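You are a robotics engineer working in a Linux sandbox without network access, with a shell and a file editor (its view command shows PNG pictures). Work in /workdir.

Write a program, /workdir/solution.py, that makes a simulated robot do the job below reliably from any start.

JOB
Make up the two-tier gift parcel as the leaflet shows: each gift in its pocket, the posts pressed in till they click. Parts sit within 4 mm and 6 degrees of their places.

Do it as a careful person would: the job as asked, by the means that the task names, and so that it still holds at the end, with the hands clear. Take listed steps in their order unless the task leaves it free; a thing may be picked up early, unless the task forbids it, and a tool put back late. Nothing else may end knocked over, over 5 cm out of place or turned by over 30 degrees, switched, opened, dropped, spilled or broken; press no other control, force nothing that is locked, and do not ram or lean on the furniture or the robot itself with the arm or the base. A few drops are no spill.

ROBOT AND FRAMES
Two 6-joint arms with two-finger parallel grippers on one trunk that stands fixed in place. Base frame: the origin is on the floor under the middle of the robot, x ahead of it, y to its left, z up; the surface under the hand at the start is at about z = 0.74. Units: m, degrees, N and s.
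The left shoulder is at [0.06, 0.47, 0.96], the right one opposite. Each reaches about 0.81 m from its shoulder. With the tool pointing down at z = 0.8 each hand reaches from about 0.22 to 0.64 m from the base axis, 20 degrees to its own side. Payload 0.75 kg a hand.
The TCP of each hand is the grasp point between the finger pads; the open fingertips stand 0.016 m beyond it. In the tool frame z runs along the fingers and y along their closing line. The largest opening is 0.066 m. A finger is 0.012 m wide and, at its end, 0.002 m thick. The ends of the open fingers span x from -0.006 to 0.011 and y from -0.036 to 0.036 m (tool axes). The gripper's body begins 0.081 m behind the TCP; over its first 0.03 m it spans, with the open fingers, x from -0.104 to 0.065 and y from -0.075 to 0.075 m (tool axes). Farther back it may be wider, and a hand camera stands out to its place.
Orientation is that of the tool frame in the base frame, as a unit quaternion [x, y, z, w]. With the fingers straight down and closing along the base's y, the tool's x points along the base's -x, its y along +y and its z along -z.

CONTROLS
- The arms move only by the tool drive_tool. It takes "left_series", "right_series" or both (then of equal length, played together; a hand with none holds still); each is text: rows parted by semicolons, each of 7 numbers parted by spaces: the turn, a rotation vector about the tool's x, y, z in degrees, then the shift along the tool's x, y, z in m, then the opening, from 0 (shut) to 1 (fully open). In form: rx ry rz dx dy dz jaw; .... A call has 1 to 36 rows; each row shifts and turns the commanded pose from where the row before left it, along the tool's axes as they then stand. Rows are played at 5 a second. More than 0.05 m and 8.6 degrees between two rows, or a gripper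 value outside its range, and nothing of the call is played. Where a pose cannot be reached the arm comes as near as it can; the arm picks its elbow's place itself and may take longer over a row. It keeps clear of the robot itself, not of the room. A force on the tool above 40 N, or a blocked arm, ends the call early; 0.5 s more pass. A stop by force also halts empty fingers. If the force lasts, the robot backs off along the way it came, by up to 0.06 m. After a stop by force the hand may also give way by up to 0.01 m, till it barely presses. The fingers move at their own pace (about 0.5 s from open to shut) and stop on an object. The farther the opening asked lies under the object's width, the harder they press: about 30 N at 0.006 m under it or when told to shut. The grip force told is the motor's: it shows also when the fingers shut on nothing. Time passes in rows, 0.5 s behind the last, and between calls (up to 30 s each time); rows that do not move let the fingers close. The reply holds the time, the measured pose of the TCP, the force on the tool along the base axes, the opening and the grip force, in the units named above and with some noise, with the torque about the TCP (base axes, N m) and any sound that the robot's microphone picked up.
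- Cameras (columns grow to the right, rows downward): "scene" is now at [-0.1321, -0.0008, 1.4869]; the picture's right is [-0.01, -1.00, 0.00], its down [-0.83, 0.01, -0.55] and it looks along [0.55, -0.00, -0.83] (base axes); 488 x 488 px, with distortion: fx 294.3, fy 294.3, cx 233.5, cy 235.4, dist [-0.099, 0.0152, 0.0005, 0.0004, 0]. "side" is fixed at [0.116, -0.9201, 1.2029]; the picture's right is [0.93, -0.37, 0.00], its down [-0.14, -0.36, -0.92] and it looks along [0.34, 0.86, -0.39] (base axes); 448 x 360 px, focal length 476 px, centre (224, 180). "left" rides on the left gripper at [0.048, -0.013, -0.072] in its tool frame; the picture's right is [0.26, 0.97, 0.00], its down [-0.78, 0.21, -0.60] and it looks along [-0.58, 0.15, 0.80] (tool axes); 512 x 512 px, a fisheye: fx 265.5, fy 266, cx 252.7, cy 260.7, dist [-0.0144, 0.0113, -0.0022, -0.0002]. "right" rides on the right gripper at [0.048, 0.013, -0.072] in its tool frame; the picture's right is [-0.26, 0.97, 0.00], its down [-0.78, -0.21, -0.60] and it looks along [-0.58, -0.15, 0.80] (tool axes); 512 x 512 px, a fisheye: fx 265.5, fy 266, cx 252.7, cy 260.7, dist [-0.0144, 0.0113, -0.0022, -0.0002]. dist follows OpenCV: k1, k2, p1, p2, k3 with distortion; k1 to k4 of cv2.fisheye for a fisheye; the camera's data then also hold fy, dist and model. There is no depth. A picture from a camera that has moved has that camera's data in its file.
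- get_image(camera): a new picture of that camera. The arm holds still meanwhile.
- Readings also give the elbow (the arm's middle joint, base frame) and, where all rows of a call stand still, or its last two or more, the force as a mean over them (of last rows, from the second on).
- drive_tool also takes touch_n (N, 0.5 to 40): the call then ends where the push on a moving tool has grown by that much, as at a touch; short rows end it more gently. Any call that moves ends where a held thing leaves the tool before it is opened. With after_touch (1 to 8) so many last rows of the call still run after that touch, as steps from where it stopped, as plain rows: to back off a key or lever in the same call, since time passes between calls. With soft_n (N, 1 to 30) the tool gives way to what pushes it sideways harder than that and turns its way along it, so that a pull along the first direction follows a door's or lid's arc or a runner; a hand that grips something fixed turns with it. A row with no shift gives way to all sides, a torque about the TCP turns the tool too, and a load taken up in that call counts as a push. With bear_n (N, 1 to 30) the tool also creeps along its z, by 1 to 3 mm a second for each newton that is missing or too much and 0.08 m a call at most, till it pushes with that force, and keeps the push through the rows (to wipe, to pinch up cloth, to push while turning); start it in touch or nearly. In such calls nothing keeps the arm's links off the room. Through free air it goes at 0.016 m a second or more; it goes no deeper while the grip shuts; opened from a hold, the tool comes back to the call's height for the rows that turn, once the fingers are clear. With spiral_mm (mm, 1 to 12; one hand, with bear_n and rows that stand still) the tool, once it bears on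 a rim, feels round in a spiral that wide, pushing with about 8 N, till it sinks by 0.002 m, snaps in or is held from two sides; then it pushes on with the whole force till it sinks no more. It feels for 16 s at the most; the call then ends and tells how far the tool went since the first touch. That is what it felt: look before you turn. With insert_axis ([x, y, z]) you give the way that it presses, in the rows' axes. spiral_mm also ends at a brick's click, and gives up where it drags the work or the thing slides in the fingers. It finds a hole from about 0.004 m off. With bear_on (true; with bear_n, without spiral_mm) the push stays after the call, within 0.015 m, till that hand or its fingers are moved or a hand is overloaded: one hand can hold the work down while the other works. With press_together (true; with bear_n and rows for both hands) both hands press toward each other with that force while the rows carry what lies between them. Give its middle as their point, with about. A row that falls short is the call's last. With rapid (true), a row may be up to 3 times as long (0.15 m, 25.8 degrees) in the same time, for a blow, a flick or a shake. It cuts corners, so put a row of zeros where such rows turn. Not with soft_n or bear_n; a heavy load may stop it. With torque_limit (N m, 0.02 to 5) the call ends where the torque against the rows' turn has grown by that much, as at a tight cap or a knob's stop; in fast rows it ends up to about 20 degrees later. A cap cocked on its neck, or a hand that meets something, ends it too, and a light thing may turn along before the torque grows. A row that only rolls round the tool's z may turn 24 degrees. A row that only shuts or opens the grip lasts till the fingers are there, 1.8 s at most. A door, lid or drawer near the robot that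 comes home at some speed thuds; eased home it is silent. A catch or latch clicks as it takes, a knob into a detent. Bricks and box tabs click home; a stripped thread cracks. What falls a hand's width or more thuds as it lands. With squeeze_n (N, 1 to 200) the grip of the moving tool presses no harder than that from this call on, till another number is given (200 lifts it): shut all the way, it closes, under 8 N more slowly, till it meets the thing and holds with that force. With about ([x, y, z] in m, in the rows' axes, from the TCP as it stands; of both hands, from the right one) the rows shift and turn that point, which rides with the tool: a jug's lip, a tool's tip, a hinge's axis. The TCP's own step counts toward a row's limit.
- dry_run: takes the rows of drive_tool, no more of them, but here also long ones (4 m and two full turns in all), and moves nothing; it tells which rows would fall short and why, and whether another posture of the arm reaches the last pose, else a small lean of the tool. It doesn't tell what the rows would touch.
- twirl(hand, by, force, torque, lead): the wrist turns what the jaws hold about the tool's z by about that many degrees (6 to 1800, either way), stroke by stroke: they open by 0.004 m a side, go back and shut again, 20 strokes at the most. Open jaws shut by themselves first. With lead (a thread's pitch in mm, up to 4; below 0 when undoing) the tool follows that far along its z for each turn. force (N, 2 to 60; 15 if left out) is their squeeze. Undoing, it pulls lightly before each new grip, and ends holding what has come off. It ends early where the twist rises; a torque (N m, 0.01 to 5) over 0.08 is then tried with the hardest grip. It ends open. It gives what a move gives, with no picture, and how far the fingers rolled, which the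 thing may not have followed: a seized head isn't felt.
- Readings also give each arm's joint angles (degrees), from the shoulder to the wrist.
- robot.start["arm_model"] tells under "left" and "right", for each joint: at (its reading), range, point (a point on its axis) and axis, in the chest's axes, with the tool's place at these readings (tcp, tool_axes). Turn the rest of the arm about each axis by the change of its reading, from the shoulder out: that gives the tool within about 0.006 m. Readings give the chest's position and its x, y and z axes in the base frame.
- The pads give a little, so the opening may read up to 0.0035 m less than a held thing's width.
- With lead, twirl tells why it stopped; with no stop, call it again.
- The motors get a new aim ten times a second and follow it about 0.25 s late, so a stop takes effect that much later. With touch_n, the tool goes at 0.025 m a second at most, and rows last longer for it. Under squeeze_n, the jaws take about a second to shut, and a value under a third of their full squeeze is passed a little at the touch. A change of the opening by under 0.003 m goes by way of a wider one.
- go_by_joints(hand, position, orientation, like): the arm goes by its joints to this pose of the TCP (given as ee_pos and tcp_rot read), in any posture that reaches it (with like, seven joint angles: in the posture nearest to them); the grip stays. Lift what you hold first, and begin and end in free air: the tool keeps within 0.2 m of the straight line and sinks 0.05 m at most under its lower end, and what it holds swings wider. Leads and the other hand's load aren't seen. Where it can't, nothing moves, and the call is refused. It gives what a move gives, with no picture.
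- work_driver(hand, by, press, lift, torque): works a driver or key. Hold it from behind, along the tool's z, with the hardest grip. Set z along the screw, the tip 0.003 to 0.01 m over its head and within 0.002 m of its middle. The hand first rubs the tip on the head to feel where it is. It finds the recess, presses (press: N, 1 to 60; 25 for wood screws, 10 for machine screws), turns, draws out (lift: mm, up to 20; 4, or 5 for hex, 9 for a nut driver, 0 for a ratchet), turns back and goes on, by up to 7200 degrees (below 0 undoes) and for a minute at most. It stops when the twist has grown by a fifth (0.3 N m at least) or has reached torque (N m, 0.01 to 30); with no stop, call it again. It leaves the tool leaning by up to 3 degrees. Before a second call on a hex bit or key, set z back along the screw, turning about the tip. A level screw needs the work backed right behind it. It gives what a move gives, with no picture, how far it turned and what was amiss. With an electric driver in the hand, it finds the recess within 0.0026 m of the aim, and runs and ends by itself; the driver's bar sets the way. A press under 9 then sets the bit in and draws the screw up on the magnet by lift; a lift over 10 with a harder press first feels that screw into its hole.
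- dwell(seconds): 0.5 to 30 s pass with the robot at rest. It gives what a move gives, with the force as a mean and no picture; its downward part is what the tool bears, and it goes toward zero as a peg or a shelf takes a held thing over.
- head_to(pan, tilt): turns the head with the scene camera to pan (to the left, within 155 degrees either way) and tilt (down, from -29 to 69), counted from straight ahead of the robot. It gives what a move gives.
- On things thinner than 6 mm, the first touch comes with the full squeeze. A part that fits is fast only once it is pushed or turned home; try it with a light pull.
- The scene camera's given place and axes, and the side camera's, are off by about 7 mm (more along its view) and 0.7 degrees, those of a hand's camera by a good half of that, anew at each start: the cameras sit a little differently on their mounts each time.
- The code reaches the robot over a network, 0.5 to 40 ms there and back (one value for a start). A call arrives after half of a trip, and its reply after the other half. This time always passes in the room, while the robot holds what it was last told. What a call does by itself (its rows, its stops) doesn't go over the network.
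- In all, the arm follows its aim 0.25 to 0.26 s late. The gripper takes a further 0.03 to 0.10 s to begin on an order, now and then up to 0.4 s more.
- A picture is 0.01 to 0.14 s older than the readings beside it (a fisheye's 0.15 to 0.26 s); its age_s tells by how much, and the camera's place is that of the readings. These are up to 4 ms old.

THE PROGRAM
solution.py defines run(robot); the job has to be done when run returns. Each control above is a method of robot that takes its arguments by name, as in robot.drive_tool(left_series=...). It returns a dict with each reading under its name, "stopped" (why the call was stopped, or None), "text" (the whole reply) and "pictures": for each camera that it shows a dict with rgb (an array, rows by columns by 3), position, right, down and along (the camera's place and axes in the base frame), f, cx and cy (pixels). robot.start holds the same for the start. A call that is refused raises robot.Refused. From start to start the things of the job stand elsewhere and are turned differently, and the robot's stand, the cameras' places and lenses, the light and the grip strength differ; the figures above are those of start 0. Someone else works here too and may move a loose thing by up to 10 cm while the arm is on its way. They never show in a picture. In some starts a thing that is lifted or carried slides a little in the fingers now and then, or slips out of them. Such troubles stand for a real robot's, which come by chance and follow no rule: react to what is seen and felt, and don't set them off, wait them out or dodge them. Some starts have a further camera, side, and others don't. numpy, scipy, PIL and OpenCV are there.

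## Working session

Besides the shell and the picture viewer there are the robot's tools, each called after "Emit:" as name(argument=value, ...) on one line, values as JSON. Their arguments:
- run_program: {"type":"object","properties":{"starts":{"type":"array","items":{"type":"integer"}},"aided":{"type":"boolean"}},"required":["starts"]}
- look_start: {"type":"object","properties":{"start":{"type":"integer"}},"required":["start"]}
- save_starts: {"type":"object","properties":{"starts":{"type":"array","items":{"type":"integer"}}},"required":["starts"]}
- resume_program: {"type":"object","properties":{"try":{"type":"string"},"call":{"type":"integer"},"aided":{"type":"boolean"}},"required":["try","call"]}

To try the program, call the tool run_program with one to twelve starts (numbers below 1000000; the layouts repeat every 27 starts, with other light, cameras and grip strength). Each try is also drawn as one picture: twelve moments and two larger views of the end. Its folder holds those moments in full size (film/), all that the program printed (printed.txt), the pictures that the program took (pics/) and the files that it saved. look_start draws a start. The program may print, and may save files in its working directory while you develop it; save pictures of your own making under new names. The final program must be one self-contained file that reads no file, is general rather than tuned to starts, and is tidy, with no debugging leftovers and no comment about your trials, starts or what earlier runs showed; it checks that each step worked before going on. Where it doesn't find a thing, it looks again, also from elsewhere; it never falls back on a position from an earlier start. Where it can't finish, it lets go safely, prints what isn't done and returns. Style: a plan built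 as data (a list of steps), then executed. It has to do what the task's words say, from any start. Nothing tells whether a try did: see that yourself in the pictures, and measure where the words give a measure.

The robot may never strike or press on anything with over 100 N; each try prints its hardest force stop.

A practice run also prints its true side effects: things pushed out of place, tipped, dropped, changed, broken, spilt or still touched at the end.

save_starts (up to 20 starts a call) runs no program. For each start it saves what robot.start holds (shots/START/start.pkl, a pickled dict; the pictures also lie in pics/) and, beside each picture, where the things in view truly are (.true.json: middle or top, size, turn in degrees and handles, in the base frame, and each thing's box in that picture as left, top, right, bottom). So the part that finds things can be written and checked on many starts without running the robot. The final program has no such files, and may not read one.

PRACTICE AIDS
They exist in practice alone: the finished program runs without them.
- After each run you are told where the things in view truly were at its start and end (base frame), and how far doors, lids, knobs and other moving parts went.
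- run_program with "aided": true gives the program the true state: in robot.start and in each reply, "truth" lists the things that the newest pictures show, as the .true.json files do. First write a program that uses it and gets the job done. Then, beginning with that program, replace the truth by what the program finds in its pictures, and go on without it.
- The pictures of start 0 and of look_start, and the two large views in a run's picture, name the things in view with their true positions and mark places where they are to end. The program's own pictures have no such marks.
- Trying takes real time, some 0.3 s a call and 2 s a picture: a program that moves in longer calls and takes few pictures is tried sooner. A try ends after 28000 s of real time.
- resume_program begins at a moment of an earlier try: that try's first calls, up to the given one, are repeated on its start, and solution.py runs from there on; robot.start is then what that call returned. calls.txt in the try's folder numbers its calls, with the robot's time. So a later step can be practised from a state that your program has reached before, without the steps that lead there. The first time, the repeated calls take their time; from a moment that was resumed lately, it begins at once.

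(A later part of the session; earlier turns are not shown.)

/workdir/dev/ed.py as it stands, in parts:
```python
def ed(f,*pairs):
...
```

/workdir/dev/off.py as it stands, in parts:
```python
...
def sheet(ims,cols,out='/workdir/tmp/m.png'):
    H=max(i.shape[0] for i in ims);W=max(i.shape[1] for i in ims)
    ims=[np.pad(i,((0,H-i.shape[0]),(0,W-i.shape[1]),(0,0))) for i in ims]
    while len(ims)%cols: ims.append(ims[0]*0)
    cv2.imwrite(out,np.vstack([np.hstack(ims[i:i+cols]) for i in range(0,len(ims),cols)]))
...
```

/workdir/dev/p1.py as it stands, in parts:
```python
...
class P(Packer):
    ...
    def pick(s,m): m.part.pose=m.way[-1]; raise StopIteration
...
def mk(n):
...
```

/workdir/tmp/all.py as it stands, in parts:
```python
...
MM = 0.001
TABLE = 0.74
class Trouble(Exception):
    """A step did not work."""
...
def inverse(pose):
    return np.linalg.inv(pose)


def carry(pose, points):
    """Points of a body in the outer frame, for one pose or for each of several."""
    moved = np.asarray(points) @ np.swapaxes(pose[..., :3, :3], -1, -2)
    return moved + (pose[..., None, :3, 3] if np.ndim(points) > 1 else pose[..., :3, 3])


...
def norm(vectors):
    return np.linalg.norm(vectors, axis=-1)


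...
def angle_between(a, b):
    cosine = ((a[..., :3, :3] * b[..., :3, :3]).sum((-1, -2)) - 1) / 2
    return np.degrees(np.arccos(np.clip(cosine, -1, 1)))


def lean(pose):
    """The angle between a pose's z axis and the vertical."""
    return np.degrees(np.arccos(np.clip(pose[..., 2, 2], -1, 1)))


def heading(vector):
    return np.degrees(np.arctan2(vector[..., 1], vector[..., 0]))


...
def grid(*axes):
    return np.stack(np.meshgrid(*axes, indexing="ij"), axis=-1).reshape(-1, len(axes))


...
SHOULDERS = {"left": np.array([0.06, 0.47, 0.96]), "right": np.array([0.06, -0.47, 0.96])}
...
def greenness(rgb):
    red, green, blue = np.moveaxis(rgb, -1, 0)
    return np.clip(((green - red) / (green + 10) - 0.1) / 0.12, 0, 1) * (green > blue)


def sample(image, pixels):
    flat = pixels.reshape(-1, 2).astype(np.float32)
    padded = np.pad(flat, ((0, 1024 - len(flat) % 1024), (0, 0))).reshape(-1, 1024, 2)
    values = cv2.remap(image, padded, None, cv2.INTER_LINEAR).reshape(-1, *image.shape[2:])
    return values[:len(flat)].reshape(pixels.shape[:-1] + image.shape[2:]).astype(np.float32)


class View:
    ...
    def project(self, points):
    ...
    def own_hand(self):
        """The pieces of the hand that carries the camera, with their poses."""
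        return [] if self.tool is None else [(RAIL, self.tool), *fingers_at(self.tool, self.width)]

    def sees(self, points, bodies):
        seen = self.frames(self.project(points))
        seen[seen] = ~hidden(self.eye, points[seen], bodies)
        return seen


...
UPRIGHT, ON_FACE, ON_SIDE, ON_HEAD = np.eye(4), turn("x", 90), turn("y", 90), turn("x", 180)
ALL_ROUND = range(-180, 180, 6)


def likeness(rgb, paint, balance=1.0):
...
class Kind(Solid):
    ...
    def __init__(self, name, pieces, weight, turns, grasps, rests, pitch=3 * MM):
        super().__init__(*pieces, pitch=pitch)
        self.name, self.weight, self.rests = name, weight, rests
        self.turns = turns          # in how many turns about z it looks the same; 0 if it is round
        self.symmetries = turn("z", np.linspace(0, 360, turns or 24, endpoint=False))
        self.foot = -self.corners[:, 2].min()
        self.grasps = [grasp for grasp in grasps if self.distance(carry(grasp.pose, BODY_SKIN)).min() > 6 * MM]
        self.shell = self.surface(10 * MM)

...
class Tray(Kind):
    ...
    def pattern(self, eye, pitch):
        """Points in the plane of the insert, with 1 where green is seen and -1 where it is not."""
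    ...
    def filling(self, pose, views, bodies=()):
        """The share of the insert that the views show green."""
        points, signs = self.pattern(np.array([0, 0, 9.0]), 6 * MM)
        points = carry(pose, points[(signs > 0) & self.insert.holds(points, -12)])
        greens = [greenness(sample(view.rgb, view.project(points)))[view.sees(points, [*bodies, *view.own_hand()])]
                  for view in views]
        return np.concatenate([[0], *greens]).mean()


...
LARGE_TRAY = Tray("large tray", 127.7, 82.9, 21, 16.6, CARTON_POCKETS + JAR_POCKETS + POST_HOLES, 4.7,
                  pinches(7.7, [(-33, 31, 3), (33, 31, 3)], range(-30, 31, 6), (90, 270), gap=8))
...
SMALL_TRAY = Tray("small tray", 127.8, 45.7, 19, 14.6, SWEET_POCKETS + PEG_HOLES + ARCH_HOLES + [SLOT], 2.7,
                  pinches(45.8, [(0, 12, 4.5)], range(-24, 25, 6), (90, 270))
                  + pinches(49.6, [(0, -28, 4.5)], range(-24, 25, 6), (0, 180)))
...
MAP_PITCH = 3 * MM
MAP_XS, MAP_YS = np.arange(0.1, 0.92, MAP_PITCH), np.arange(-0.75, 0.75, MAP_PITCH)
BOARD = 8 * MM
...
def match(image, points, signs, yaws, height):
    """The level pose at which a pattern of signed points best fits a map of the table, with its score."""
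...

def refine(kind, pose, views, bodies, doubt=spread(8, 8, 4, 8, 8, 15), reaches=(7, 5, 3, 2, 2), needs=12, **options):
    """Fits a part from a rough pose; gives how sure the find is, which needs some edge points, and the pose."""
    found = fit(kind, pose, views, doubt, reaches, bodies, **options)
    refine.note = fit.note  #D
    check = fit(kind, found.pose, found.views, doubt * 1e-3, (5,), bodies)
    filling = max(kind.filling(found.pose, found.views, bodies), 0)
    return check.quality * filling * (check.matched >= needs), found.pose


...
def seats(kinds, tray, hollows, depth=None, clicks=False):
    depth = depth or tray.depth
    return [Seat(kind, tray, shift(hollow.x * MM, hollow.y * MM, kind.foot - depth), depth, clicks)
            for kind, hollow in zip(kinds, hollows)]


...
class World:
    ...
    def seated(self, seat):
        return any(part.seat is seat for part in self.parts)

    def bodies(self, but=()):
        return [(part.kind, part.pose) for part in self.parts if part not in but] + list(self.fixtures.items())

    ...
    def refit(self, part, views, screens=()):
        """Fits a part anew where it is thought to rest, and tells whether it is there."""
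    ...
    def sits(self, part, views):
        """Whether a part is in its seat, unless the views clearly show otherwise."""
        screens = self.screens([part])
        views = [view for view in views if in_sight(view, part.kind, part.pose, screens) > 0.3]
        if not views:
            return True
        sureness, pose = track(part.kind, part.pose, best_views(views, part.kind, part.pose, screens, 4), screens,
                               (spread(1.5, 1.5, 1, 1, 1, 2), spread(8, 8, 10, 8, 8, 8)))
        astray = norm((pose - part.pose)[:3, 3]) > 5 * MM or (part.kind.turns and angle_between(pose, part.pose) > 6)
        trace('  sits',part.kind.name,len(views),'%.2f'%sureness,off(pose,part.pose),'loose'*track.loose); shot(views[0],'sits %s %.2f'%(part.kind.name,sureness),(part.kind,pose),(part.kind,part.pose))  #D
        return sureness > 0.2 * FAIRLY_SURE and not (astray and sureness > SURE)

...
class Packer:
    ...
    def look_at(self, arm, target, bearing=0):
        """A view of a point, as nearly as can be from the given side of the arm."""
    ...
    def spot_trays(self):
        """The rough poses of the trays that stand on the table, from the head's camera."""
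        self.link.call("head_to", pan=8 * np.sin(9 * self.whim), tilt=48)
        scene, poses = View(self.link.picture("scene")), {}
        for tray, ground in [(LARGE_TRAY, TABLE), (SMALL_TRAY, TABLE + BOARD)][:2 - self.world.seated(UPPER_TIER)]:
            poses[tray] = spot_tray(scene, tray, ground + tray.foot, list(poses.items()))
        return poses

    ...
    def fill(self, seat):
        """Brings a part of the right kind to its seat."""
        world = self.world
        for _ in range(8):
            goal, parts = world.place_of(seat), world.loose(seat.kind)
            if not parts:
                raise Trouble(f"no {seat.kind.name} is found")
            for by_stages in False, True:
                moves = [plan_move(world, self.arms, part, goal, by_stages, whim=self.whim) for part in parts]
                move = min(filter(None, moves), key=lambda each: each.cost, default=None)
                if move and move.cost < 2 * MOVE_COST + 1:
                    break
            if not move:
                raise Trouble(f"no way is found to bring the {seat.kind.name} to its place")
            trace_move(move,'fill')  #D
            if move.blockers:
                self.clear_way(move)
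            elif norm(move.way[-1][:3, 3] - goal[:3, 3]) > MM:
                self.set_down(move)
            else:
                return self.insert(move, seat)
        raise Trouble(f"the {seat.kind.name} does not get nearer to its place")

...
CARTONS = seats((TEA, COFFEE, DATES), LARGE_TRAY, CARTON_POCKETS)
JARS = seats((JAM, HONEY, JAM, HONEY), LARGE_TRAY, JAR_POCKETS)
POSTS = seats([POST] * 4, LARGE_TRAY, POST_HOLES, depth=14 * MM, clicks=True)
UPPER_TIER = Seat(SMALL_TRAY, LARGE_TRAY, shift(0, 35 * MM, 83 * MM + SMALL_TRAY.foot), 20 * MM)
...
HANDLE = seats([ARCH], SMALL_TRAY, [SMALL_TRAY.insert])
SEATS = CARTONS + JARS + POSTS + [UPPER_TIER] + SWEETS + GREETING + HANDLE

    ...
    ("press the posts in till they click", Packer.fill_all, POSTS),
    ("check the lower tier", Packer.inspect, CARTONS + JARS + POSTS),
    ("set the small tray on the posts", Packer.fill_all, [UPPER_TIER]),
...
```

```bash
cd /workdir/dev; cat h.py dbg.py off.py p1.py ed.py q.py; cat ../tmp/truth.py | head -50
```

```text
import pickle,sys,time,os
def _names():
    N={id(v):k for k,v in globals().items() if isinstance(v,(type,Solid)) and getattr(v,'__module__',None)==__name__ or k in('UPRIGHT','ON_FACE','ON_SIDE')}
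    N.update({id(s):'SEATS[%d]'%i for i,s in enumerate(globals().get('SEATS',[]))}); return N
def save_state(obj,name):
    N=_names()
    class P(pickle.Pickler):
        dispatch_table={View:_rv}
        def persistent_id(s,o): return 'LINK' if isinstance(o,Link) else N.get(id(o))
    P(open(name,'wb')).dump(obj)
def load_state(name,link=None):
    class U(pickle.Unpickler):
        def persistent_load(s,k): return link if k=='LINK' else eval(k,globals())
    return U(open(name,'rb')).load()
def quiet():
    sys.stdout=open('out.txt','w',buffering=1); np.set_printoptions(precision=1,suppress=True,linewidth=200)
def six(T): return untwist(T)*[1000,1000,1000,57.3,57.3,57.3]
def off(A,B): return np.r_[(A[:3,3]-B[:3,3])*1e3,six(A@inverse(B))[3:]].round(1)
def trace(*a): print(*a)
def shot(*a): pass
import copyreg
def _rv(s): return copyreg.__newobj__,(View,),{k:({} if k=="maps" else v) for k,v in s.__dict__.items() if k!="open"}
def keep(*a): pass
def checkpoint(*a): pass
def trace_move(m,tag):
    T=[m.part.pose@m.grasp.pose,m.way[-1]@m.grasp.pose]
    trace(' %s %s %s cost %.1f w%.0f'%(tag.upper(),m.part.kind.name,m.arm.side,m.cost,m.grasp.width*1e3),*['(%.0f %.0f l%.0f y%.0f) tilt %.0f'%(*(P[:2,3]*1e3),lean(P),heading(P[:3,0]),180-lean(t)) for P,t in zip((m.part.pose,m.way[-1]),T)],[b.kind.name for b in m.blockers] or '')

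SHOTS=[0]; CALLS=[0]; PACKER=[None]
def shot(view,text,*items):
    SHOTS[0]+=1; os.makedirs('shots',exist_ok=True); W=PACKER[0].world
    save_state((view,text,items,W.screens()),'shots/%03d.pkl'%SHOTS[0]); print('     shot',SHOTS[0])
def keep(name,obj): save_state(obj,'%s_%d.pkl'%(name,CALLS[0]))
def checkpoint(p,tag):
    os.makedirs('cp',exist_ok=True); save_state(p,'cp/%d.pkl'%CALLS[0]); open('cp/index','a').write('%d %r %r\n'%(CALLS[0],p.link.reply['t'],tuple(p.link.reply['left_ee_pos'])))
    print('== CP',CALLS[0],tag,'t',p.link.reply['t'],'cpu %.0f'%time.process_time(),time.strftime('%T'))
class Counting:
    def __init__(s,r): s.r=r; s.start=r.start; s.Refused=r.Refused
    def __getattr__(s,n):
        def f(**k):
            CALLS[0]+=1; o=getattr(s.r,n)(**k)
            for l in o['text'].splitlines():
                if l.startswith('heard'): print('     ',l)
            if n=='get_image': open('cp_t','a').write('%d %r\n'%(CALLS[0],o.get('t')))
            return o
        return f
def run(robot):
    import glob,traceback
    quiet(); robot=Counting(robot); plan=PLAN
    if robot.start['t']>0:
        st=os.getcwd().split('_start')[-1]; tr,n=RESUME[int(st)]; CALLS[0]=n
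        p=load_state('/workdir/runs/%s_start%s/cp/%d.pkl'%(tr,st,n),Link(robot)); once=[1]; plan=[(PLAN[0][0],lambda p:once.pop() if once else p.survey()),*PLAN[1:]]
    else: p=Packer(robot)
    PACKER[0]=p; q=Packer(type('R',(),dict(start=pickle.load(open('/workdir/shots/0/start.pkl','rb'))))); p.__dict__={**q.__dict__,**p.__dict__}; p.world.__dict__={**q.world.__dict__,**p.world.__dict__}
    for a,b in zip(p.arms,q.arms): a.__dict__={**b.__dict__,**a.__dict__}
    for a in p.arms: a.aim_known=False; robot.start['t']>0 and a.anchor()
    try: execute(p,plan[:STOP-len(PLAN) or None])
    except Exception: traceback.print_exc(file=sys.stdout)
    checkpoint(p,'end')
import sys,pickle,time,glob,os
os.environ['OMP_NUM_THREADS']=os.environ['OPENBLAS_NUM_THREADS']='1'
_src=''.join(open(f).read() for f in sorted(glob.glob('/workdir/dev/src/*.py')))+open('/workdir/dev/h.py').read()
open('/workdir/tmp/all.py','w').write(_src); exec(compile(_src,'/workdir/tmp/all.py','exec'))
np.set_printoptions(precision=2,suppress=True,linewidth=220)
def mkview(d):
    v=View.__new__(View); v.__dict__.update(d); v.maps={}; return v
def load(run):
    L=pickle.load(open(f'/workdir/runs/{run}/log.pkl','rb'))
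    c=lambda x:[c(y) for y in x] if isinstance(x,list) else mkview(x) if isinstance(x,dict) and 'isview' in x else x
    L={k:c(v) for k,v in L.items()}
    for s in SHOULDERS:
        b=colour_balance(L[s])
        for v in L[s]+L['s'+s]: v.balance=b
    return L
def draw(v,items,sc=2,box=None,gain=1,text=''):
    im=cv2.resize(np.clip(v.rgb[...,::-1]*float(gain),0,255).astype(np.uint8),None,fx=sc,fy=sc,interpolation=cv2.INTER_CUBIC)
    for it in items:
        sh,T=it[:2]; col=it[2] if len(it)>2 else (255,0,255)
        P=sh if isinstance(sh,np.ndarray) else sh.outline(carry(inverse(T),v.eye))[0]
        for u in v.project(carry(T,P)):
            cv2.circle(im,tuple(int(x) for x in np.round(((u+.5)*sc-.5)*16)),14 if sc>1.2 else 8,col,-1,cv2.LINE_AA,4)
    if box is not None: im=im[int(box[1]*sc):int(box[3]*sc),int(box[0]*sc):int(box[2]*sc)].copy()
    cv2.putText(im,text,(3,14),0,.5,(0,0,0),3); cv2.putText(im,text,(3,14),0,.5,(255,255,255),1)
    return im
def sheet(ims,cols,out='/workdir/tmp/m.png'):
    H=max(i.shape[0] for i in ims);W=max(i.shape[1] for i in ims)
    ims=[np.pad(i,((0,H-i.shape[0]),(0,W-i.shape[1]),(0,0))) for i in ims]
    while len(ims)%cols: ims.append(ims[0]*0)
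    cv2.imwrite(out,np.vstack([np.hstack(ims[i:i+cols]) for i in range(0,len(ims),cols)]))
def tpose(t): return shift(*t['centre'])@turn('z',t['yaw'])
from off import *
import off as O
sys.path.insert(0,'/workdir/tmp'); import truth
class R:
    Refused=KeyError
    def __init__(s,n): s.start=pickle.load(open(f'/workdir/shots/{n}/start.pkl','rb'))
LOG=[]
class P(Packer):
    def set_down(s,m): m.part.pose=m.way[-1]
    def insert(s,m,seat): m.part.pose=m.way[-1]; m.part.attach(s.world.tray(seat.tray),seat)
    def pick(s,m): m.part.pose=m.way[-1]; raise StopIteration
def tm(m,tag):
    T=[m.part.pose@m.grasp.pose,m.way[-1]@m.grasp.pose]
    if tag=='site': LOG.append('site(%.0f %.0f %.0f c%.1f b%d %s t%.0f)'%(*m.way[-1][:2,3]*1e3,heading(m.way[-1][:3,0]),m.cost,len(m.blockers),m.arm.side[0],180-lean(T[0])))
    elif m.cost>4.6 or tag=='aside' or 'v' in sys.argv: LOG.append('%s%s:%s%.1f[%.0f,%.0f]%s'%('-'*(tag=='aside'),m.part.kind.name[:3],m.arm.side[0].upper(),m.cost,*(180-lean(t) for t in T),'b'*len(m.blockers)))
O.trace_move=tm
def mk(n):
    p=P(R(n)); W=p.world; T=truth.load(n); a=[t for t in T if 'arch' in t['name']][0]
    B=shift(*a['centre'][:2],.748)@turn('z',a['yaw']+90)@shift(-.12); bx,by=round(B[0,3]+.12,2)-.12,round(B[1,3]*20)/20
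    W.fixtures={GIFT_BOARD:shift(bx,by+.604,.748),PARTS_BOARD:B,HOLDERS:B,LEAFLET:shift(bx+.227,by+.29,.74)}; W.edge=shift(bx-.2,0,.74)
    sw=[BLUE,PINK,ORANGE,PINK,BLUE]
    for t in T:
        n_=t['name']; k=sw.pop() if 'sweet' in n_ else next((k for w,k in(('large',LARGE_TRAY),('small rattan',SMALL_TRAY),('tea',TEA),('coffee',COFFEE),('date',DATES),('jam',JAM),('honey',HONEY),('sign',SIGN),('arch',ARCH)) if w in n_),None)
        if not k: continue
        X=tpose(t)
        if t['tilt']>30: X=X@turn('x',t['tilt'])
        if isinstance(k,Tray) or k is ARCH: X[2,3]=k.foot+(.74 if k is LARGE_TRAY else .748)
        W.parts.append(Part(k,X))
    W.parts+=[Part(POST,B@POST.resting(UPRIGHT,q)) for q in HOLDER_PLACES[POST]]
    return p
def sim(p,n):
    LOG.clear(); t0=time.time()
    for w,skill,*args in PLAN[1:]:
        try: skill(p,*args)
        except StopIteration: pass
        except Trouble as e: LOG.append('!!!'+str(e))
    print(n,'%.0fs'%(time.time()-t0),*LOG,flush=True)
if __name__=='__main__':
  for n in [int(a) for a in sys.argv[1:] if a!='v']: sim(mk(n),n)
def ed(f,*pairs):
    p='/workdir/dev/src/'+f if '/' not in f else f
    import glob; p=glob.glob(p+'*')[0]; s=open(p).read()
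    for a,b in zip(pairs[::2],pairs[1::2]):
        if '…' in a:
            x,y=a.split('…'); assert s.count(x)==1,(s.count(x),x); i=s.index(x); j=s.index(y,i+len(x))+len(y) if y else len(s); s=s[:i]+b+s[j:]
        else:
            assert s.count(a)==1,(s.count(a),a); s=s.replace(a,b)
    open(p,'w').write(s)
# compact digest of runs
import sys,glob,re
for r in sys.argv[1:]:
  for d in sorted(glob.glob('/workdir/runs/%s*'%r)):
    L=open(d+'/out.txt').read().splitlines(); o=['##',d.split('/')[-1]]; pk=0; cp=''
    for i,l in enumerate(L):
        s=re.sub(r'\s+',' ',l).replace('[ ','[').strip(); w=s.split(); sh='#'+L[i+1].split()[1] if i+1<len(L) and L[i+1].startswith('     shot') else ''
        if not w: continue
        m=re.search(r' (-?\d\.\d\d) \[(.*?)\]',s); sure=float(m[1]) if m else 1; e=[abs(float(x)) for x in m[2].split()] if m else [0]
        if w[0]=='==': cp=w[2]; last=s
        elif w[0] in('FILL','ASIDE','SITE'): o.append('|%s%s%s:%s[%s]'%(cp,{'F':'','A':'-','S':'SITE'}[w[0][0]],w[1][:3],'L' if ' left ' in s else 'R',','.join(re.findall(r'tilt (\d+)',s))))
        elif w[0]=='peck': pk+=1
        elif w[0]=='LANDED': o.append('p'*pk+re.search(r'short (\S+)',s)[1]); pk=0
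        elif w[0]=='heard:': o.append('*' if w[1]=='snap' else s)
        elif w[0]=='press': o.append('+')
        elif w[0] in('refit','sits','in'):
            if ('loose' in s and max(e)>3) or (sure<.2 and 'tray 1' not in s): o.append('\n   <%s %s>'%(s.replace(' unsettled','').replace(' carton',''),sh))
        elif w[0]=='at':
            if max(abs(float(x)) for x in re.search(r'\[(.*?)\]',s)[1].split())>3.3 or float(w[-1])>6: o.append('<%s>'%s)
        elif w[0]=='find':
            if w[-1]=='+' and (sure<.4 or int(w[-2])>3): o.append('(%s %.2f l%s)'%(w[1],sure,w[-2]))
        elif w[0]=='calibrated': o.append(' '.join(w[1:4]))
        elif w[0] not in('land','shot','closed','lifted','carried','set'): o.append('\n  !! '+s[:170]+'\n')
    print(*o,last[3:])
import json,glob
def load(s):
    T={}
    for c in ['scene','left','right','side']:
        for t in json.load(open(f'/workdir/shots/{s}/pics/000_{c}.true.json'))['things']:
            T[(t['name'],tuple(t['centre']))]=t
    return list(T.values())
if __name__=='__main__':
  names=set()
  for s in range(27):
    T=load(s)
    o=[]
    for t in T:
        names.add((t['name'],tuple(t['size'])))
        n=t['name']
        if 'tray' in n or 'arch' in n: o.append(f"{n.split()[0][0].upper()}({t['centre'][0]:.2f},{t['centre'][1]:.2f},{t['centre'][2]:.3f} y{t['yaw']:.0f} t{t['tilt']})")
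    g=[t for t in T if 'carton' in t['name'] or 'jar' in t['name']]
    o2=[f"{t['name'].replace('small ','').split()[0]}:{t['tilt']}" for t in g if t['tilt']>1]
    print(s,' '.join(o),len(g),'x %.2f-%.2f y %.2f-%.2f'%(min(t['centre'][0] for t in g),max(t['centre'][0] for t in g),min(t['centre'][1] for t in g),max(t['centre'][1] for t in g)),' '.join(o2))
  for n in sorted(names): print(n)
```

```bash
cd /workdir/dev; cat o.sh; grep -n "CP\|Could" ../runs/034_start7/out.txt | tail -14; awk '/CP 6[0-9][0-9] set the arch/,/CP 7[0-9][0-9]/' ../runs/034_start7/out.txt | grep -v "shot" | cut -c1-170 | head -90
```

```text
# usage: o.sh RUN [from-pattern]
for d in /workdir/runs/$1*; do echo "## $d"; sed -n "/${2:-.}/,\$p" $d/out.txt | grep -v '   land h\|  find ' | awk '/^     shot/{printf " #%s",$2;next}{printf "\n%s",substr($0,1,150)}' | sed 's/  */ /g; s/\[ /[/g'; echo; done
711:Could not set the arch in its holes: the arch does not sit in its place.
712:== CP 692 find the parts t 1116.2 cpu 79 19:51:29
716:Could not find the parts: the large tray is not in sight.
717:== CP 726 find the parts t 1185.1 cpu 84 19:52:17
721:Could not find the parts: the large tray is not in sight.
722:== CP 760 find the parts t 1254.7 cpu 90 19:53:03
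729:Could not find the parts: the large tray is not in sight.
730:== CP 794 find the parts t 1331.2 cpu 96 19:53:49
734:Could not find the parts: the large tray is not in sight.
735:== CP 828 find the parts t 1407.5 cpu 104 19:54:38
739:Could not find the parts: the large tray is not in sight.
740:== CP 862 find the parts t 1485.2 cpu 111 19:55:31
747:Could not find the parts: the large tray is not in sight.
748:== CP 896 end t 1560.2 cpu 119 19:56:26
== CP 648 set the arch in its holes t 1020.5 cpu 74 19:50:22
== CP 648 arch t 1020.5 cpu 74 19:50:22
 FILL arch right cost 3.4 w13 (608 -294 l1 y90) tilt 17 (435 -20 l0 y-0) tilt 18 
  refit arch 1 0.54 [ 1.  -0.1 -0.   0.4  0.3  0.2]  
  at grasp [ 0.1 -1.1 -0.9 -0.3  0.1  0. ] F 2.3
  closed 11.7 of 13.0 [ 0.1 -1.1 -1.1 -0.2  0.   0.1]
  in hand 1 0.40 [ 0.3  0.3 -0.2  0.   0.5  0. ] w 11.7 
  refit small tray 1 0.00 [-0.3  0.1 -0.1 -0.   0.   0. ]  unsettled
  refit small tray 3 0.35 [ 0.1 -1.4 -0.4 -0.   0.   0.2]  unsettled
  in hand 3 0.48 [ 0.4  0.2 -0.8  0.1 -1.   0. ] w 11.6  75 142 [ 0.2 -0.2  0.6] [ 0.4 -0.4  0.7] [-1.3 -0.7 -1.1]
   land h7.0 [-0.   1.8] [ 0.  -1.  -0.4] F [-0.8, -0.7, 0.4] [-0.6 -0.5]
   land h6.8 [-0.2  1.4] [-0.1 -1.  -0.4] F [-3.5, -5.3, -0.8] [-0.4 -0.6]
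   land h5.9 [-0.2  0.9] [-0.2 -1.1 -0. ] F [-1.3, -1.9, 0.0] [-0.2 -0.8]
   land h4.7 [-0.5  0.6] [ 0.  -0.7 -0.1] F [-1.4, -2.6, -0.3] [-0.2 -0.6]
   land h2.7 [-0.1 -0.3] [ 0.1 -0.7 -0.1] F [0.8, 2.9, 2.1] [-0. -1.]
   land h-0.6 [-0.5  0.1] [ 0.  -0.5  0.1] F [-4.7, -6.0, -1.1] [-0.2 -0.8]
   land h-0.9 [-0.2  0.2] [ 0.  -0.6  0.1] F [0.9, 2.2, 3.0] [-0.1 -0.9]
   land h-4.4 [-0.6 -0.5] [-0.2 -0.3  0.1] F [-4.9, -8.4, -1.3] [-0.2 -0.8]
   land h-6.0 [-0.6 -0.8] [-0.4 -0.2  0. ] F [-3.2, -3.8, 0.7] [-0.3 -0.4]
   land h-8.8 [-0.6 -0.9] [-0.5 -0.   0.1] F [-1.0, -1.6, 0.1] [-0.2 -0.5]
   land h-10.7 [0.  0.2] [-0.4 -0.2  0.3] F [0.5, 2.2, 2.8] [-0.1 -0.6]
   land h-12.6 [0.2 0.6] [-0.4 -0.2  0.4] F [0.7, 2.9, 8.1] [ 0.2 -0.9]
  LANDED arch short 2.0 [-0.   1.2  2.  -0.4 -0.2  0.4]
  sits arch 1 0.47 [-0.8  5.5  3.5 -5.9  7.7 -1. ] loose
  refit small tray 4 0.26 [ 0.4 -0.2  0.1 -0.  -0.  -0.1]  unsettled
  sits arch 4 0.63 [-0.   5.2 -0.2 -2.   0.2  0.2] 
Could not set the arch in its holes: the arch does not sit in its place.
== CP 692 find the parts t 1116.2 cpu 79 19:51:29
  refit large tray 6 0.00 [ 0.7 -0.  -0.3  0.   0.  -0. ]  
Could not find the parts: the large tray is not in sight.
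== CP 726 find the parts t 1185.1 cpu 84 19:52:17
```

```bash
cd /workdir/dev; grep -h "  sits" ../runs/034_start*/out.txt | sed 's/  */ /g; s/ carton//' | cut -c6-90 | awk '{printf "%s;", $0} END {print ""}' | fold -w 4000
```

```text
 date 1 0.82 [-0.7 0.7 -0.6 -0.1 -0.3 0.2] ; coffee 1 0.48 [ 1. -0.4 -0.6 0.1 0.2 0.2] ; tea 1 0.71 [ 0.7 0.1 -0.5 -0.1 0.3 0.1] ; honey jar 1 0.53 [ 1. -1.7 0.9 0.2 -0. -0.1] ; jam jar 1 0.32 [-0.4 0.7 -0.3 -0.1 -0. 0. ] ; honey jar 1 0.52 [ 0.2 -0.5 0.2 0.1 0.1 0. ] ; jam jar 1 0.44 [ 0.3 -0.7 -0. 0. 0. -0. ] ; post 1 0.52 [-0.1 -0.5 0.2 0.2 0.2 0.1] ; post 1 0.65 [ 0.5 -0.7 0.3 -0.2 -0.1 -0. ] ; post 1 0.53 [-0.1 -1. 0.3 -0.5 0.2 0.1] ; post 1 0.55 [-2.4 -0.5 0. -0. -0.1 -0.1] ; tea 2 0.49 [ 0.9 1.1 -0.8 -0.2 0.3 0.1] ; date 3 0.88 [-0.8 0.6 -0.7 -0.1 0.2 0. ] ; jam jar 3 0.54 [ 0. -0.2 -0.8 0.1 0.1 -0.1] ; post 3 0.67 [ 0.2 1. -0.2 -0.3 0.2 -0.1] ; post 3 0.77 [ 0.5 -0.4 0.3 0.2 0.2 0.2] ; post 2 0.62 [-0. 0.1 -0.1 -0.1 0.1 -0.1] ; post 1 0.57 [-0.1 1.7 -0. 0.1 -0.1 0.1] ; honey jar 3 0.61 [ 0.6 -0.1 -1.1 0.1 0.2 -0.1] ; jam jar 4 0.49 [-0.3 0.5 -0.6 -0.1 -0. -0.1] ; honey jar 4 0.58 [ 0.8 -1.6 -0.8 0.2 0. -0.1] ; coffee 3 0.82 [ 1.3 0.6 -0.6 -0.2 0.4 -0.1] ; small tray 1 0.80 [-0.2 0. -0.4 0.1 0.1 -0.3] ; blue sweet 1 0.81 [-0.1 -1.8 -0.4 0.4 -0.1 0.1] ; pink sweet 1 0.70 [ 0.5 -1.7 -0.3 0.3 0.1 -0.1] ; orange sweet 1 0.77 [-0.2 -0.3 -0.6 -0. 0.1 0.3] ; pink sweet 1 0.81 [ 0.7 -0.7 -0.3 0.1 0.2 -0.2] ; blue sweet 1 0.81 [ 0.3 -0.1 -0.6 -0.1 0.2 -0.1] ; sign 1 0.47 [-2.9 -0.3 -0.1 -0. -0.5 -0.4] ; arch 1 0.45 [-0.2 -0. 0.1 -0.2 -0.2 -0.4] ; sign 4 0.58 [-1.2 0. -0.9 0. -0.7 0.1] ; blue sweet 2 0.70 [ 2. -0.2 -0.5 -0. 0.1 0.1] ; pink sweet 2 0.59 [-0. -0.8 -0.5 -0. 0. -0.2] ; pink sweet 3 0.82 [ 1.8 -0.4 -0.4 0.1 0.3 0.3] ; blue sweet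 2 0.52 [-0.1 -0.9 0.1 0.1 0.1 0.1] ; arch 3 0.50 [ 2.1 0.3 -0.2 0.1 0.1 0. ] ; orange sweet 4 0.69 [ 1.3 -0.3 -0.5 -0. 0.1 0. ] ; tea 1 0.74 [ 0.5 0.5 -1. 0. 0.2 0.1] ; coffee 1 0.81 [ 0.6 -0.6 -0.8 -0.2 0. 0.6] ; date 1 0.87 [ 0.2 0.3 -1. 0. -0.1 0.1] ; jam jar 1 0.40 [ 0.4 -0.8 0.1 0. 0.1 0. ] ; honey jar 1 0.49 [ 0.6 -1.1 0.2 0. 0.1 -0. ] ; jam jar 1 0.45 [ 1.2 -0.5 0.1 0.1 0.1 -0. ] ; honey jar 1 0.50 [ 0.3 -1. 0.4 0.1 0.1 -0. ] ; post 1 0.50 [-0.1 -0.1 0. -0.1 -0.1 0.1] ; post 1 0.62 [-0.5 1.1 -0.1 -0. -0.1 0.2] ; post 1 0.57 [-0.5 1.1 0. -0.1 -0. 0. ] ; post 1 0.58 [-1. -0.6 0. 0. -0. -0.2] ; date 3 0.80 [-1.3 -0.7 -1.7 -0.2 -0.2 -0.6] ; post 2 0.56 [-1.2 -0.9 0.1 -0.1 -0.3 -0.2] ; post 4 0.70 [-1. -0.5 -0.6 -0.3 0. -0.1] ; coffee 4 0.69 [-1. -1.5 -1.8 -0. -0. 0.2] ; honey jar 3 0.59 [-1.2 -2.3 -1.8 0.3 -0.2 0. ] ; tea 2 0.67 [-0.8 -0.4 -2.3 -0.2 -0. -0. ] ; post 2 0.46 [-1.7 -0.5 -0.6 -0.3 -0.1 -0. ] ; post 2 0.64 [-0.8 -0.4 -0.4 0.1 -0.1 0. ] ; honey jar 3 0.60 [-0.5 -1.2 -1.8 0.2 0. -0. ] ; jam jar 3 0.55 [-0.5 -1.4 -1.7 0.2 0.1 0. ] ; jam jar 3 0.64 [-0.2 -1.2 -1.9 0.2 0.1 -0. ] ; small tray 1 0.84 [-0.2 0.8 -0. -0.1 0.1 0.1] ; blue sweet 1 0.75 [ 0.4 -0.7 0.1 0.1 -0.1 0.2] ; pink sweet 1 0.81 [ 0.7 -0.9 -0.6 -0.5 -0. 0.3] ; orange sweet 1 0.76 [ 0.8 -0.1 -0.8 0.1 0.1 -0. ] ; pink sweet 1 0.82 [ 0.6 -0.7 -0.5 -0.1 -0. -0. ] ; blue sweet 1 0.78 [ 0.1 -0.9 -0.6 0.2 -0. 1. ] ; sign 1 0.50 [ 0.9 -2. 0.4 0.8 0. 0.1] ; arch 1 0.47 [-0.8 5.5 3.5 -5.9 7.7 -1. ] loose; arch 4 0.63 [-0. 5.2 -0.2 -2. 0.2 0.2] ;
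```

```bash
cd /workdir/dev; (python3 p1.py 0 1 2 3 4 5 6 7 8 9 10 11 12 13 > ../tmp/p1a.txt 2>&1 &  python3 p1.py 14 15 16 17 18 19 20 21 22 23 24 25 26 > ../tmp/p1b.txt 2>&1; wait); cat ../tmp/p1a.txt ../tmp/p1b.txt | sed 's/no way is found to bring the/NOWAY/g; s/ to its place//g'
```

```text
Traceback (most recent call last):
  File "/workdir/dev/p1.py", line 39, in <module>
    for n in [int(a) for a in sys.argv[1:] if a!='v']: sim(mk(n),n)
                                                       ~~~^^^^^^^^^
  File "/workdir/dev/p1.py", line 34, in sim
    try: skill(p,*args)
         ~~~~~^^^^^^^^^
  File "/workdir/tmp/all.py", line 1728, in inspect
    views = [view for arm in self.arms[::-1] for bearing in (-45, 45) for view in self.look_at(arm, tray.pose[:3, 3], bearing)]
                                                                                  ~~~~~~~~~~~~^^^^^^^^^^^^^^^^^^^^^^^^^^^^^^^^
  File "/workdir/tmp/all.py", line 1619, in look_at
    self.travel(arm, joints, [UNKNOWN])
    ~~~~~~~~~~~^^^^^^^^^^^^^^^^^^^^^^^^
  File "/workdir/tmp/all.py", line 1598, in travel
    self.park(self.other(arm), more)
    ~~~~~~~~~^^^^^^^^^^^^^^^^^^^^^^^
  File "/workdir/tmp/all.py", line 1607, in park
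    self.travel(arm, PARKED[arm.side], more)
    ~~~~~~~~~~~^^^^^^^^^^^^^^^^^^^^^^^^^^^^^
  File "/workdir/tmp/all.py", line 1599, in travel
    arm.follow(self.route(arm, arm.joints, joints, Terrain([*self.world.bodies([arm.load]), *more])), rests=2)
    ~~~~~~~~~~^^^^^^^^^^^^^^^^^^^^^^^^^^^^^^^^^^^^^^^^^^^^^^^^^^^^^^^^^^^^^^^^^^^^^^^^^^^^^^^^^^^^^^^^^^^^^^^^
  File "/workdir/tmp/all.py", line 455, in follow
    self.play(commands, rests)
    ~~~~~~~~~^^^^^^^^^^^^^^^^^
  File "/workdir/tmp/all.py", line 432, in play
    self.link.call("drive_tool", **{self.side + "_series": series}, **options)
    ~~~~~~~~~~~~~~^^^^^^^^^^^^^^^^^^^^^^^^^^^^^^^^^^^^^^^^^^^^^^^^^^^^^^^^^^^^
  File "/workdir/tmp/all.py", line 306, in call
    self.reply = getattr(self.robot, control)(**arguments)
                 ~~~~~~~^^^^^^^^^^^^^^^^^^^^^
AttributeError: 'R' object has no attribute 'drive_tool'
Traceback (most recent call last):
  File "/workdir/dev/p1.py", line 39, in <module>
    for n in [int(a) for a in sys.argv[1:] if a!='v']: sim(mk(n),n)
                                                       ~~~^^^^^^^^^
  File "/workdir/dev/p1.py", line 34, in sim
    try: skill(p,*args)
         ~~~~~^^^^^^^^^
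  File "/workdir/tmp/all.py", line 1728, in inspect
    views = [view for arm in self.arms[::-1] for bearing in (-45, 45) for view in self.look_at(arm, tray.pose[:3, 3], bearing)]
                                                                                  ~~~~~~~~~~~~^^^^^^^^^^^^^^^^^^^^^^^^^^^^^^^^
  File "/workdir/tmp/all.py", line 1619, in look_at
    self.travel(arm, joints, [UNKNOWN])
    ~~~~~~~~~~~^^^^^^^^^^^^^^^^^^^^^^^^
  File "/workdir/tmp/all.py", line 1598, in travel
    self.park(self.other(arm), more)
    ~~~~~~~~~^^^^^^^^^^^^^^^^^^^^^^^
  File "/workdir/tmp/all.py", line 1607, in park
    self.travel(arm, PARKED[arm.side], more)
    ~~~~~~~~~~~^^^^^^^^^^^^^^^^^^^^^^^^^^^^^
  File "/workdir/tmp/all.py", line 1599, in travel
    arm.follow(self.route(arm, arm.joints, joints, Terrain([*self.world.bodies([arm.load]), *more])), rests=2)
    ~~~~~~~~~~^^^^^^^^^^^^^^^^^^^^^^^^^^^^^^^^^^^^^^^^^^^^^^^^^^^^^^^^^^^^^^^^^^^^^^^^^^^^^^^^^^^^^^^^^^^^^^^^
  File "/workdir/tmp/all.py", line 455, in follow
    self.play(commands, rests)
    ~~~~~~~~~^^^^^^^^^^^^^^^^^
  File "/workdir/tmp/all.py", line 432, in play
    self.link.call("drive_tool", **{self.side + "_series": series}, **options)
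    ~~~~~~~~~~~~~~^^^^^^^^^^^^^^^^^^^^^^^^^^^^^^^^^^^^^^^^^^^^^^^^^^^^^^^^^^^^
  File "/workdir/tmp/all.py", line 306, in call
    self.reply = getattr(self.robot, control)(**arguments)
                 ~~~~~~~^^^^^^^^^^^^^^^^^^^^^
AttributeError: 'R' object has no attribute 'drive_tool'
```

```bash
cd /workdir/dev; cat > /tmp/e1.py <<'EOF'
from ed import ed
ed('g_','needs=12, **options','needs=8, **options',
'def spot_tray(view, tray, height, bodies):…is not in sight")\n',
'''def match_tray(views, tray, height, yaws, bodies):
    """The level pose at which a tray best explains the green in the views, with its score."""
    points = grid(MAP_XS, MAP_YS, [height])
    seen = np.array([view.sees(points, [*bodies, *view.own_hand()]) for view in views])
    votes = np.array([2 * greenness(sample(view.rgb, view.project(points))) - 1 for view in views])
    votes = (votes * seen).sum(0) / np.maximum(seen.sum(0), 1)
    return match(votes, *tray.pattern(FROM_ABOVE, MAP_PITCH / 2), yaws, height)


def spot_tray(view, tray, height, bodies):
    """The rough pose of a tray in a view of the whole table."""
    score, pose = match_tray([view], tray, height, range(0, 360, 4), bodies)
    if score < 0.3:
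        raise Trouble(f"the {tray.name} is not in sight")
''')
ed('f_','self.pattern(np.array([0, 0, 9.0]), 6 * MM)','self.pattern(FROM_ABOVE, 6 * MM)',
'ALL_ROUND = range(-180, 180, 6)\n','ALL_ROUND = range(-180, 180, 6)\nFROM_ABOVE = np.array([0, 0, 9.0])\n',
'        self.foot = -self.corners[:, 2].min()\n','        self.foot, self.middle = -self.corners[:, 2].min(), (self.corners.min(0) + self.corners.max(0)) / 2\n')
ed('h_','astray = norm((pose - part.pose)[:3, 3]) > 5 * MM or (part.kind.turns and angle_between(pose, part.pose) > 6)',
'''astray = (norm(carry(pose, part.kind.middle) - carry(part.pose, part.kind.middle)) > 5 * MM
                  or (angle_between(pose, part.pose) if part.kind.turns else lean(pose)) > 6)''')
ed('j_','''        for tray, ground in [(LARGE_TRAY, TABLE), (SMALL_TRAY, TABLE + BOARD)][:2 - self.world.seated(UPPER_TIER)]:''',
'''        for tray, ground in (LARGE_TRAY, TABLE), (SMALL_TRAY, TABLE + BOARD):''',
'The rough poses of the trays that stand on the table,','The rough poses of the trays,',
'''        for tray in map(world.tray, (LARGE_TRAY, SMALL_TRAY)):…                world.parts.remove(part)
''','''        large, small, *others = world.parts
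        for tray in [small] if small.seat else [large, small]:
            if not world.refit(tray, views):
                views += self.find_again(tray, views)
        if small.seat:
            large.pose, small.local = small.pose @ inverse(small.seat.local), small.seat.local
        for part in others:
            if not world.covered(part) and not (world.sits if part.seat else world.refit)(part, views):
                world.parts.remove(part)
''',
'''    def find_again(self, tray, views):…does not sit in its place")
''','''    def look_round(self, tray):
        """Views of a tray from four sides."""
        return [view for arm in self.arms[::-1] for side in (-45, 45) for view in self.look_at(arm, tray.pose[:3, 3], side)]

    def find_again(self, tray, views):
        """Finds a tray that the views do not show well where it stood; gives the closer views taken for that."""
        others = [body for body in self.world.bodies([tray, tray.host]) if isinstance(body[0], Tray)]
        yaws = heading(tray.pose[:3, 0]) + np.arange(-60, 61, 3)
        for tray.pose in match_tray(views, tray.kind, tray.pose[2, 3], yaws, others)[1], tray.pose:
            closer = self.look_round(tray)
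            if self.world.refit(tray, closer):
                return closer
        raise Trouble(f"the {tray.kind.name} is not found")

    def inspect(self, seats):
        """Looks at the parcel from four sides, and checks that the parts sit in their seats."""
        parts = [part for part in self.world.parts if part.seat in seats and not self.world.covered(part)]
        if parts:
            views = self.look_round(parts[0].host)
            self.world.refit(parts[0].host, views)
            for part in parts:
                if not self.world.sits(part, views):
                    raise Trouble(f"the {part.kind.name} does not sit in its place")
''')
ed('h_','''    def bodies(self, but=()):''','''    def covered(self, part):
        """Whether a part is in the lower tier, with the upper tier over it."""
        return part.seat in LOWER_TIER and self.seated(UPPER_TIER)

    def bodies(self, but=()):''')
ed('j_','SEATS = CARTONS + JARS + POSTS + [UPPER_TIER]','LOWER_TIER = CARTONS + JARS + POSTS\nSEATS = LOWER_TIER + [UPPER_TIER]','Packer.inspect, CARTONS + JARS + POSTS','Packer.inspect, LOWER_TIER')
ed('/workdir/dev/p1.py','    def pick(s,m)','    def inspect(s,*a): pass\n    def pick(s,m)','try: skill(p,*args)','try: skill.__name__ in("inspect","stand_clear") or skill(p,*args)')
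EOF
python3 /tmp/e1.py 2>&1 || (cp /tmp/e1.py e1.py; python3 e1.py); cat > pa.sh <<'EOF'
cd /workdir/dev; (python3 p1.py 0 2 4 6 8 10 12 14 16 18 20 22 24 26 > ../tmp/p1a.txt 2>&1 &  python3 p1.py 1 3 5 7 9 11 13 15 17 19 21 23 25 > ../tmp/p1b.txt 2>&1; wait); cat ../tmp/p1a.txt ../tmp/p1b.txt | sort -n | sed 's/no way is found to bring the/NOWAY/g; s/ to its place//g'
EOF
sh pa.sh
```

```text
Traceback (most recent call last):
  File "/tmp/e1.py", line 1, in <module>
    from ed import ed
ModuleNotFoundError: No module named 'ed'
0 11s site(420 14 180 c4.8 b0 r t0) !!!NOWAY date carton blu:L4.6[36,36] ora:L7.0[42,48] blu:L11.1[12,12] blu:L5.6[30,60]
1 6s site(430 -28 180 c14.6 b1 r t0) -tea:L3.2[0,0] site(430 -28 180 c12.6 b0 r t0) tea:L5.7[42,42] cof:L4.6[36,36] dat:L6.0[54,54] hon:L6.3[30,30] ora:L6.6[42,42] pin:L5.0[36,36]
2 12s site(430 -23 180 c12.0 b1 r t0) -tea:L3.2[0,0] site(430 -23 180 c10.0 b0 r t0) tea:L5.4[42,42] hon:L6.9[42,48] blu:L5.8[54,54] pin:L8.9[12,12] pin:R5.6[42,42] ora:L5.7[42,42] blu:L9.0[44,6] sig:R5.0[6,6]
3 6s site(385 38 90 c8.2 b1 l t0) -pin:L3.2[0,0] site(385 38 90 c6.2 b0 l t0) jam:L5.3[18,18] blu:L5.1[42,42] sig:R5.0[12,12]
4 8s site(335 -43 -90 c6.2 b1 r t0) -pin:L3.2[6,6] site(335 -43 -90 c4.2 b0 r t0) cof:L7.4[18,18] pin:L5.9[48,42] sig:R4.9[0,0]
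5 6s site(440 28 180 c11.9 b1 l t30) -hon:L3.2[0,0] site(440 28 180 c9.9 b0 l t30) pin:L5.4[42,42] sig:R5.8[24,24]
6 10s site(400 -43 0 c10.2 b1 r t0) -dat:L3.2[6,6] site(400 -43 0 c8.2 b0 r t0) !!!NOWAY honey jar sig:R4.9[0,0]
7 3s site(430 7 180 c6.1 b0 r t6) tea:L4.6[36,36] blu:L4.8[42,42] pin:L5.0[36,36] sig:R5.2[18,18]
8 6s site(420 -25 180 c12.3 b1 r t6) -pin:R3.2[0,0] site(420 -25 180 c10.3 b0 r t6) tea:L5.9[42,42] jam:L6.4[42,42] blu:L5.0[48,48] ora:L5.5[42,42] !!!NOWAY blue sweet carton sig:R4.9[0,0]
9 25s site(430 -25 180 c18.2 b3 r t0) -cof:L3.4[0,0] site(430 -25 180 c16.2 b2 r t0) !!!the honey jar is in the way dat:L10.6[0,0] dat:R7.4[54,54] cof:L7.9[0,0] cof:R4.7[36,36] tea:L5.3[42,42] hon:L6.8[0,0] jam:L4.7[42,42] !!!NOWAY honey jar blu:L6.7[6,6] ora:L7.0[0,0] pin:L7.3[6,6] blu:L9.5[12,12] blu:L5.5[42,48]
10 4s site(335 -18 -90 c3.2 b0 l t6) pin:R4.6[30,30] sig:R4.9[0,0]
11 18s site(385 7 90 c8.4 b1 l t6) -hon:L3.2[0,0] site(385 7 90 c6.4 b0 l t6) dat:L20.2[24,24]b -ora:L3.3[12,12] dat:L14.0[24,24] dat:L9.0[36,54] jam:L10.9[42,42] jam:R6.5[42,42] hon:L5.0[12,12] sig:R5.0[6,6]
12 6s site(480 27 180 c20.0 b2 l t12) -jam:L3.2[0,0] site(480 27 180 c18.0 b1 l t12) -pin:R3.2[0,0] site(480 27 180 c16.0 b0 l t12) tea:L5.2[48,48] pos:R5.1[48,48] blu:L6.5[54,54] !!!NOWAY sign arc:R6.2[48,48]
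13 6s site(430 21 180 c5.7 b0 r t6) cof:L11.3[24,66] blu:L5.0[36,36] blu:L5.6[30,60] sig:R5.5[18,18]
14 5s site(420 6 180 c9.1 b1 l t30) -hon:L3.2[0,0] site(420 6 180 c7.1 b0 l t30)
15 11s site(430 -24 180 c16.1 b2 r t0) -dat:L3.2[6,6] site(430 -24 180 c14.1 b1 r t0) -blu:L3.2[0,0] site(430 -24 180 c12.1 b0 r t0) tea:L5.8[42,42] blu:L5.6[48,48] pin:L8.0[0,0] pin:R4.8[36,36] ora:L5.8[42,42] pin:L5.5[42,42]
16 3s site(380 17 180 c2.6 b0 r t0) hon:R5.8[36,36] blu:L5.7[30,60] sig:R5.0[6,6]
17 7s site(385 2 90 c7.5 b1 l t6) -pin:L3.2[0,0] site(385 2 90 c5.5 b0 l t6) jam:L10.8[42,42] jam:R6.2[42,42] hon:L5.0[12,12] hon:L5.5[48,48] sig:R5.0[6,6]
18 6s site(335 -18 -90 c3.2 b0 r t0) !!!NOWAY pink sweet carton sig:R4.9[0,0]
19 12s site(385 -13 -90 c12.8 b3 l t24) -cof:L3.2[0,0] site(385 -13 -90 c10.8 b2 l t24) -pin:L3.2[0,0] site(385 -13 -90 c8.8 b1 l t24) -pin:R3.2[0,0] site(385 -13 -90 c6.8 b0 l t24) hon:L6.4[42,42] sig:R4.9[0,0]
20 8s site(380 -23 180 c7.9 b1 r t6) -jam:L3.2[0,0] site(380 -23 180 c5.9 b0 r t6) tea:L5.0[48,48] !!!NOWAY coffee carton sig:R4.9[0,0]
21 10s site(385 -13 -90 c12.7 b3 l t18) -jam:L3.2[0,0] site(385 -13 -90 c10.7 b2 l t18) -blu:R3.2[0,0] site(385 -13 -90 c8.7 b1 l t18) -pin:L3.2[0,0] site(385 -13 -90 c6.7 b0 l t18) sig:R4.9[0,0]
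22 14s site(380 37 180 c8.9 b2 l t6) -cof:L3.2[0,0] site(380 37 180 c6.9 b1 l t6) -jam:L3.2[0,0] site(380 37 180 c4.9 b0 l t6) tea:L11.6[42,48]b -hon:L3.2[0,0] tea:L6.0[36,54] sig:R5.2[12,12]
23 13s site(385 -18 90 c8.6 b1 l t12) -cof:L4.5[0,0] site(385 -18 90 c6.6 b0 l t12) cof:L9.9[24,66] jam:L9.5[42,42] jam:R4.9[42,42] hon:L5.8[36,36] jam:L6.7[42,42] !!!NOWAY pink sweet carton sig:R4.9[0,0]
24 13s site(430 -23 180 c15.7 b2 r t0) -cof:L5.5[48,48] site(430 -23 180 c13.7 b1 r t0) -blu:L3.2[0,0] site(430 -23 180 c11.7 b0 r t0) tea:L7.9[36,36] blu:L5.6[54,54] pin:L7.7[0,0] ora:L5.7[42,42] sig:R5.0[6,6]
25 10s site(380 -33 0 c7.4 b1 r t0) -blu:L3.2[0,0] site(380 -33 0 c5.4 b0 r t0) hon:L7.0[0,0] jam:L7.0[0,0] hon:L5.0[12,12] !!!NOWAY pink sweet carton sig:R4.9[0,0]
26 17s site(380 -48 0 c10.3 b1 r t6) -cof:L3.2[6,6] site(380 -48 0 c8.3 b0 r t6) tea:L9.1[36,54] hon:L7.5[0,0] jam:L7.5[0,0] hon:L7.9[0,0] hon:R4.7[24,24] ora:L6.0[48,42] pin:L4.9[36,36]
```

```bash
cd /workdir/dev; cat > p2.py <<'EOF'
from p1 import *
COL={'green':(60,140,60),'brown':(30,60,110),'purple':(140,40,120),'blue':(220,120,40),'pink':(180,140,250),'orange':(0,140,255),'red':(30,30,210),'yellow':(0,210,230),'bamboo':(60,160,200),'wine':(40,40,140),'gold':(60,160,200)}
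def top(W,text,S=560):
    im=np.full((int(.78*S),int(1.2*S),3),255,np.uint8); px=lambda P:np.int32(np.c_[(.62-P[:,1])*S,(.86-P[:,0])*S])
    cv2.polylines(im,[px(carry(W.edge,np.array([[0,-1,0],[0,1,0]])))],0,(0,0,0))
    for so,T in sorted(W.bodies(),key=lambda b:isinstance(b[0],Kind)):
        for i,pc in enumerate(so.pieces):
            h=cv2.convexHull(px(carry(T,pc)))
            if isinstance(so,Painted): cv2.fillConvexPoly(im,h,COL[so.paints[0]])
            else: cv2.polylines(im,[h],1,(90,90,90))
        if isinstance(so,Tray):
            for H in so.hollows: cv2.polylines(im,[cv2.convexHull(px(carry(T,so.rims[H][0])))],1,(0,120,0))
    for sh in SHOULDERS.values():
        for r in(.6,.7): cv2.circle(im,tuple(int(v) for v in px(sh[None])[0]),int(r*S),(230,200,200))
    cv2.putText(im,text,(5,20),0,.7,(0,0,0),2); return im
if __name__=='__main__': sheet([top(mk(int(n)).world,n,420) for n in sys.argv[1:]],3)
EOF
python3 p2.py 0 1 2 6 8 9 12 18 20 23 24 25
```

```text
(no output)
```

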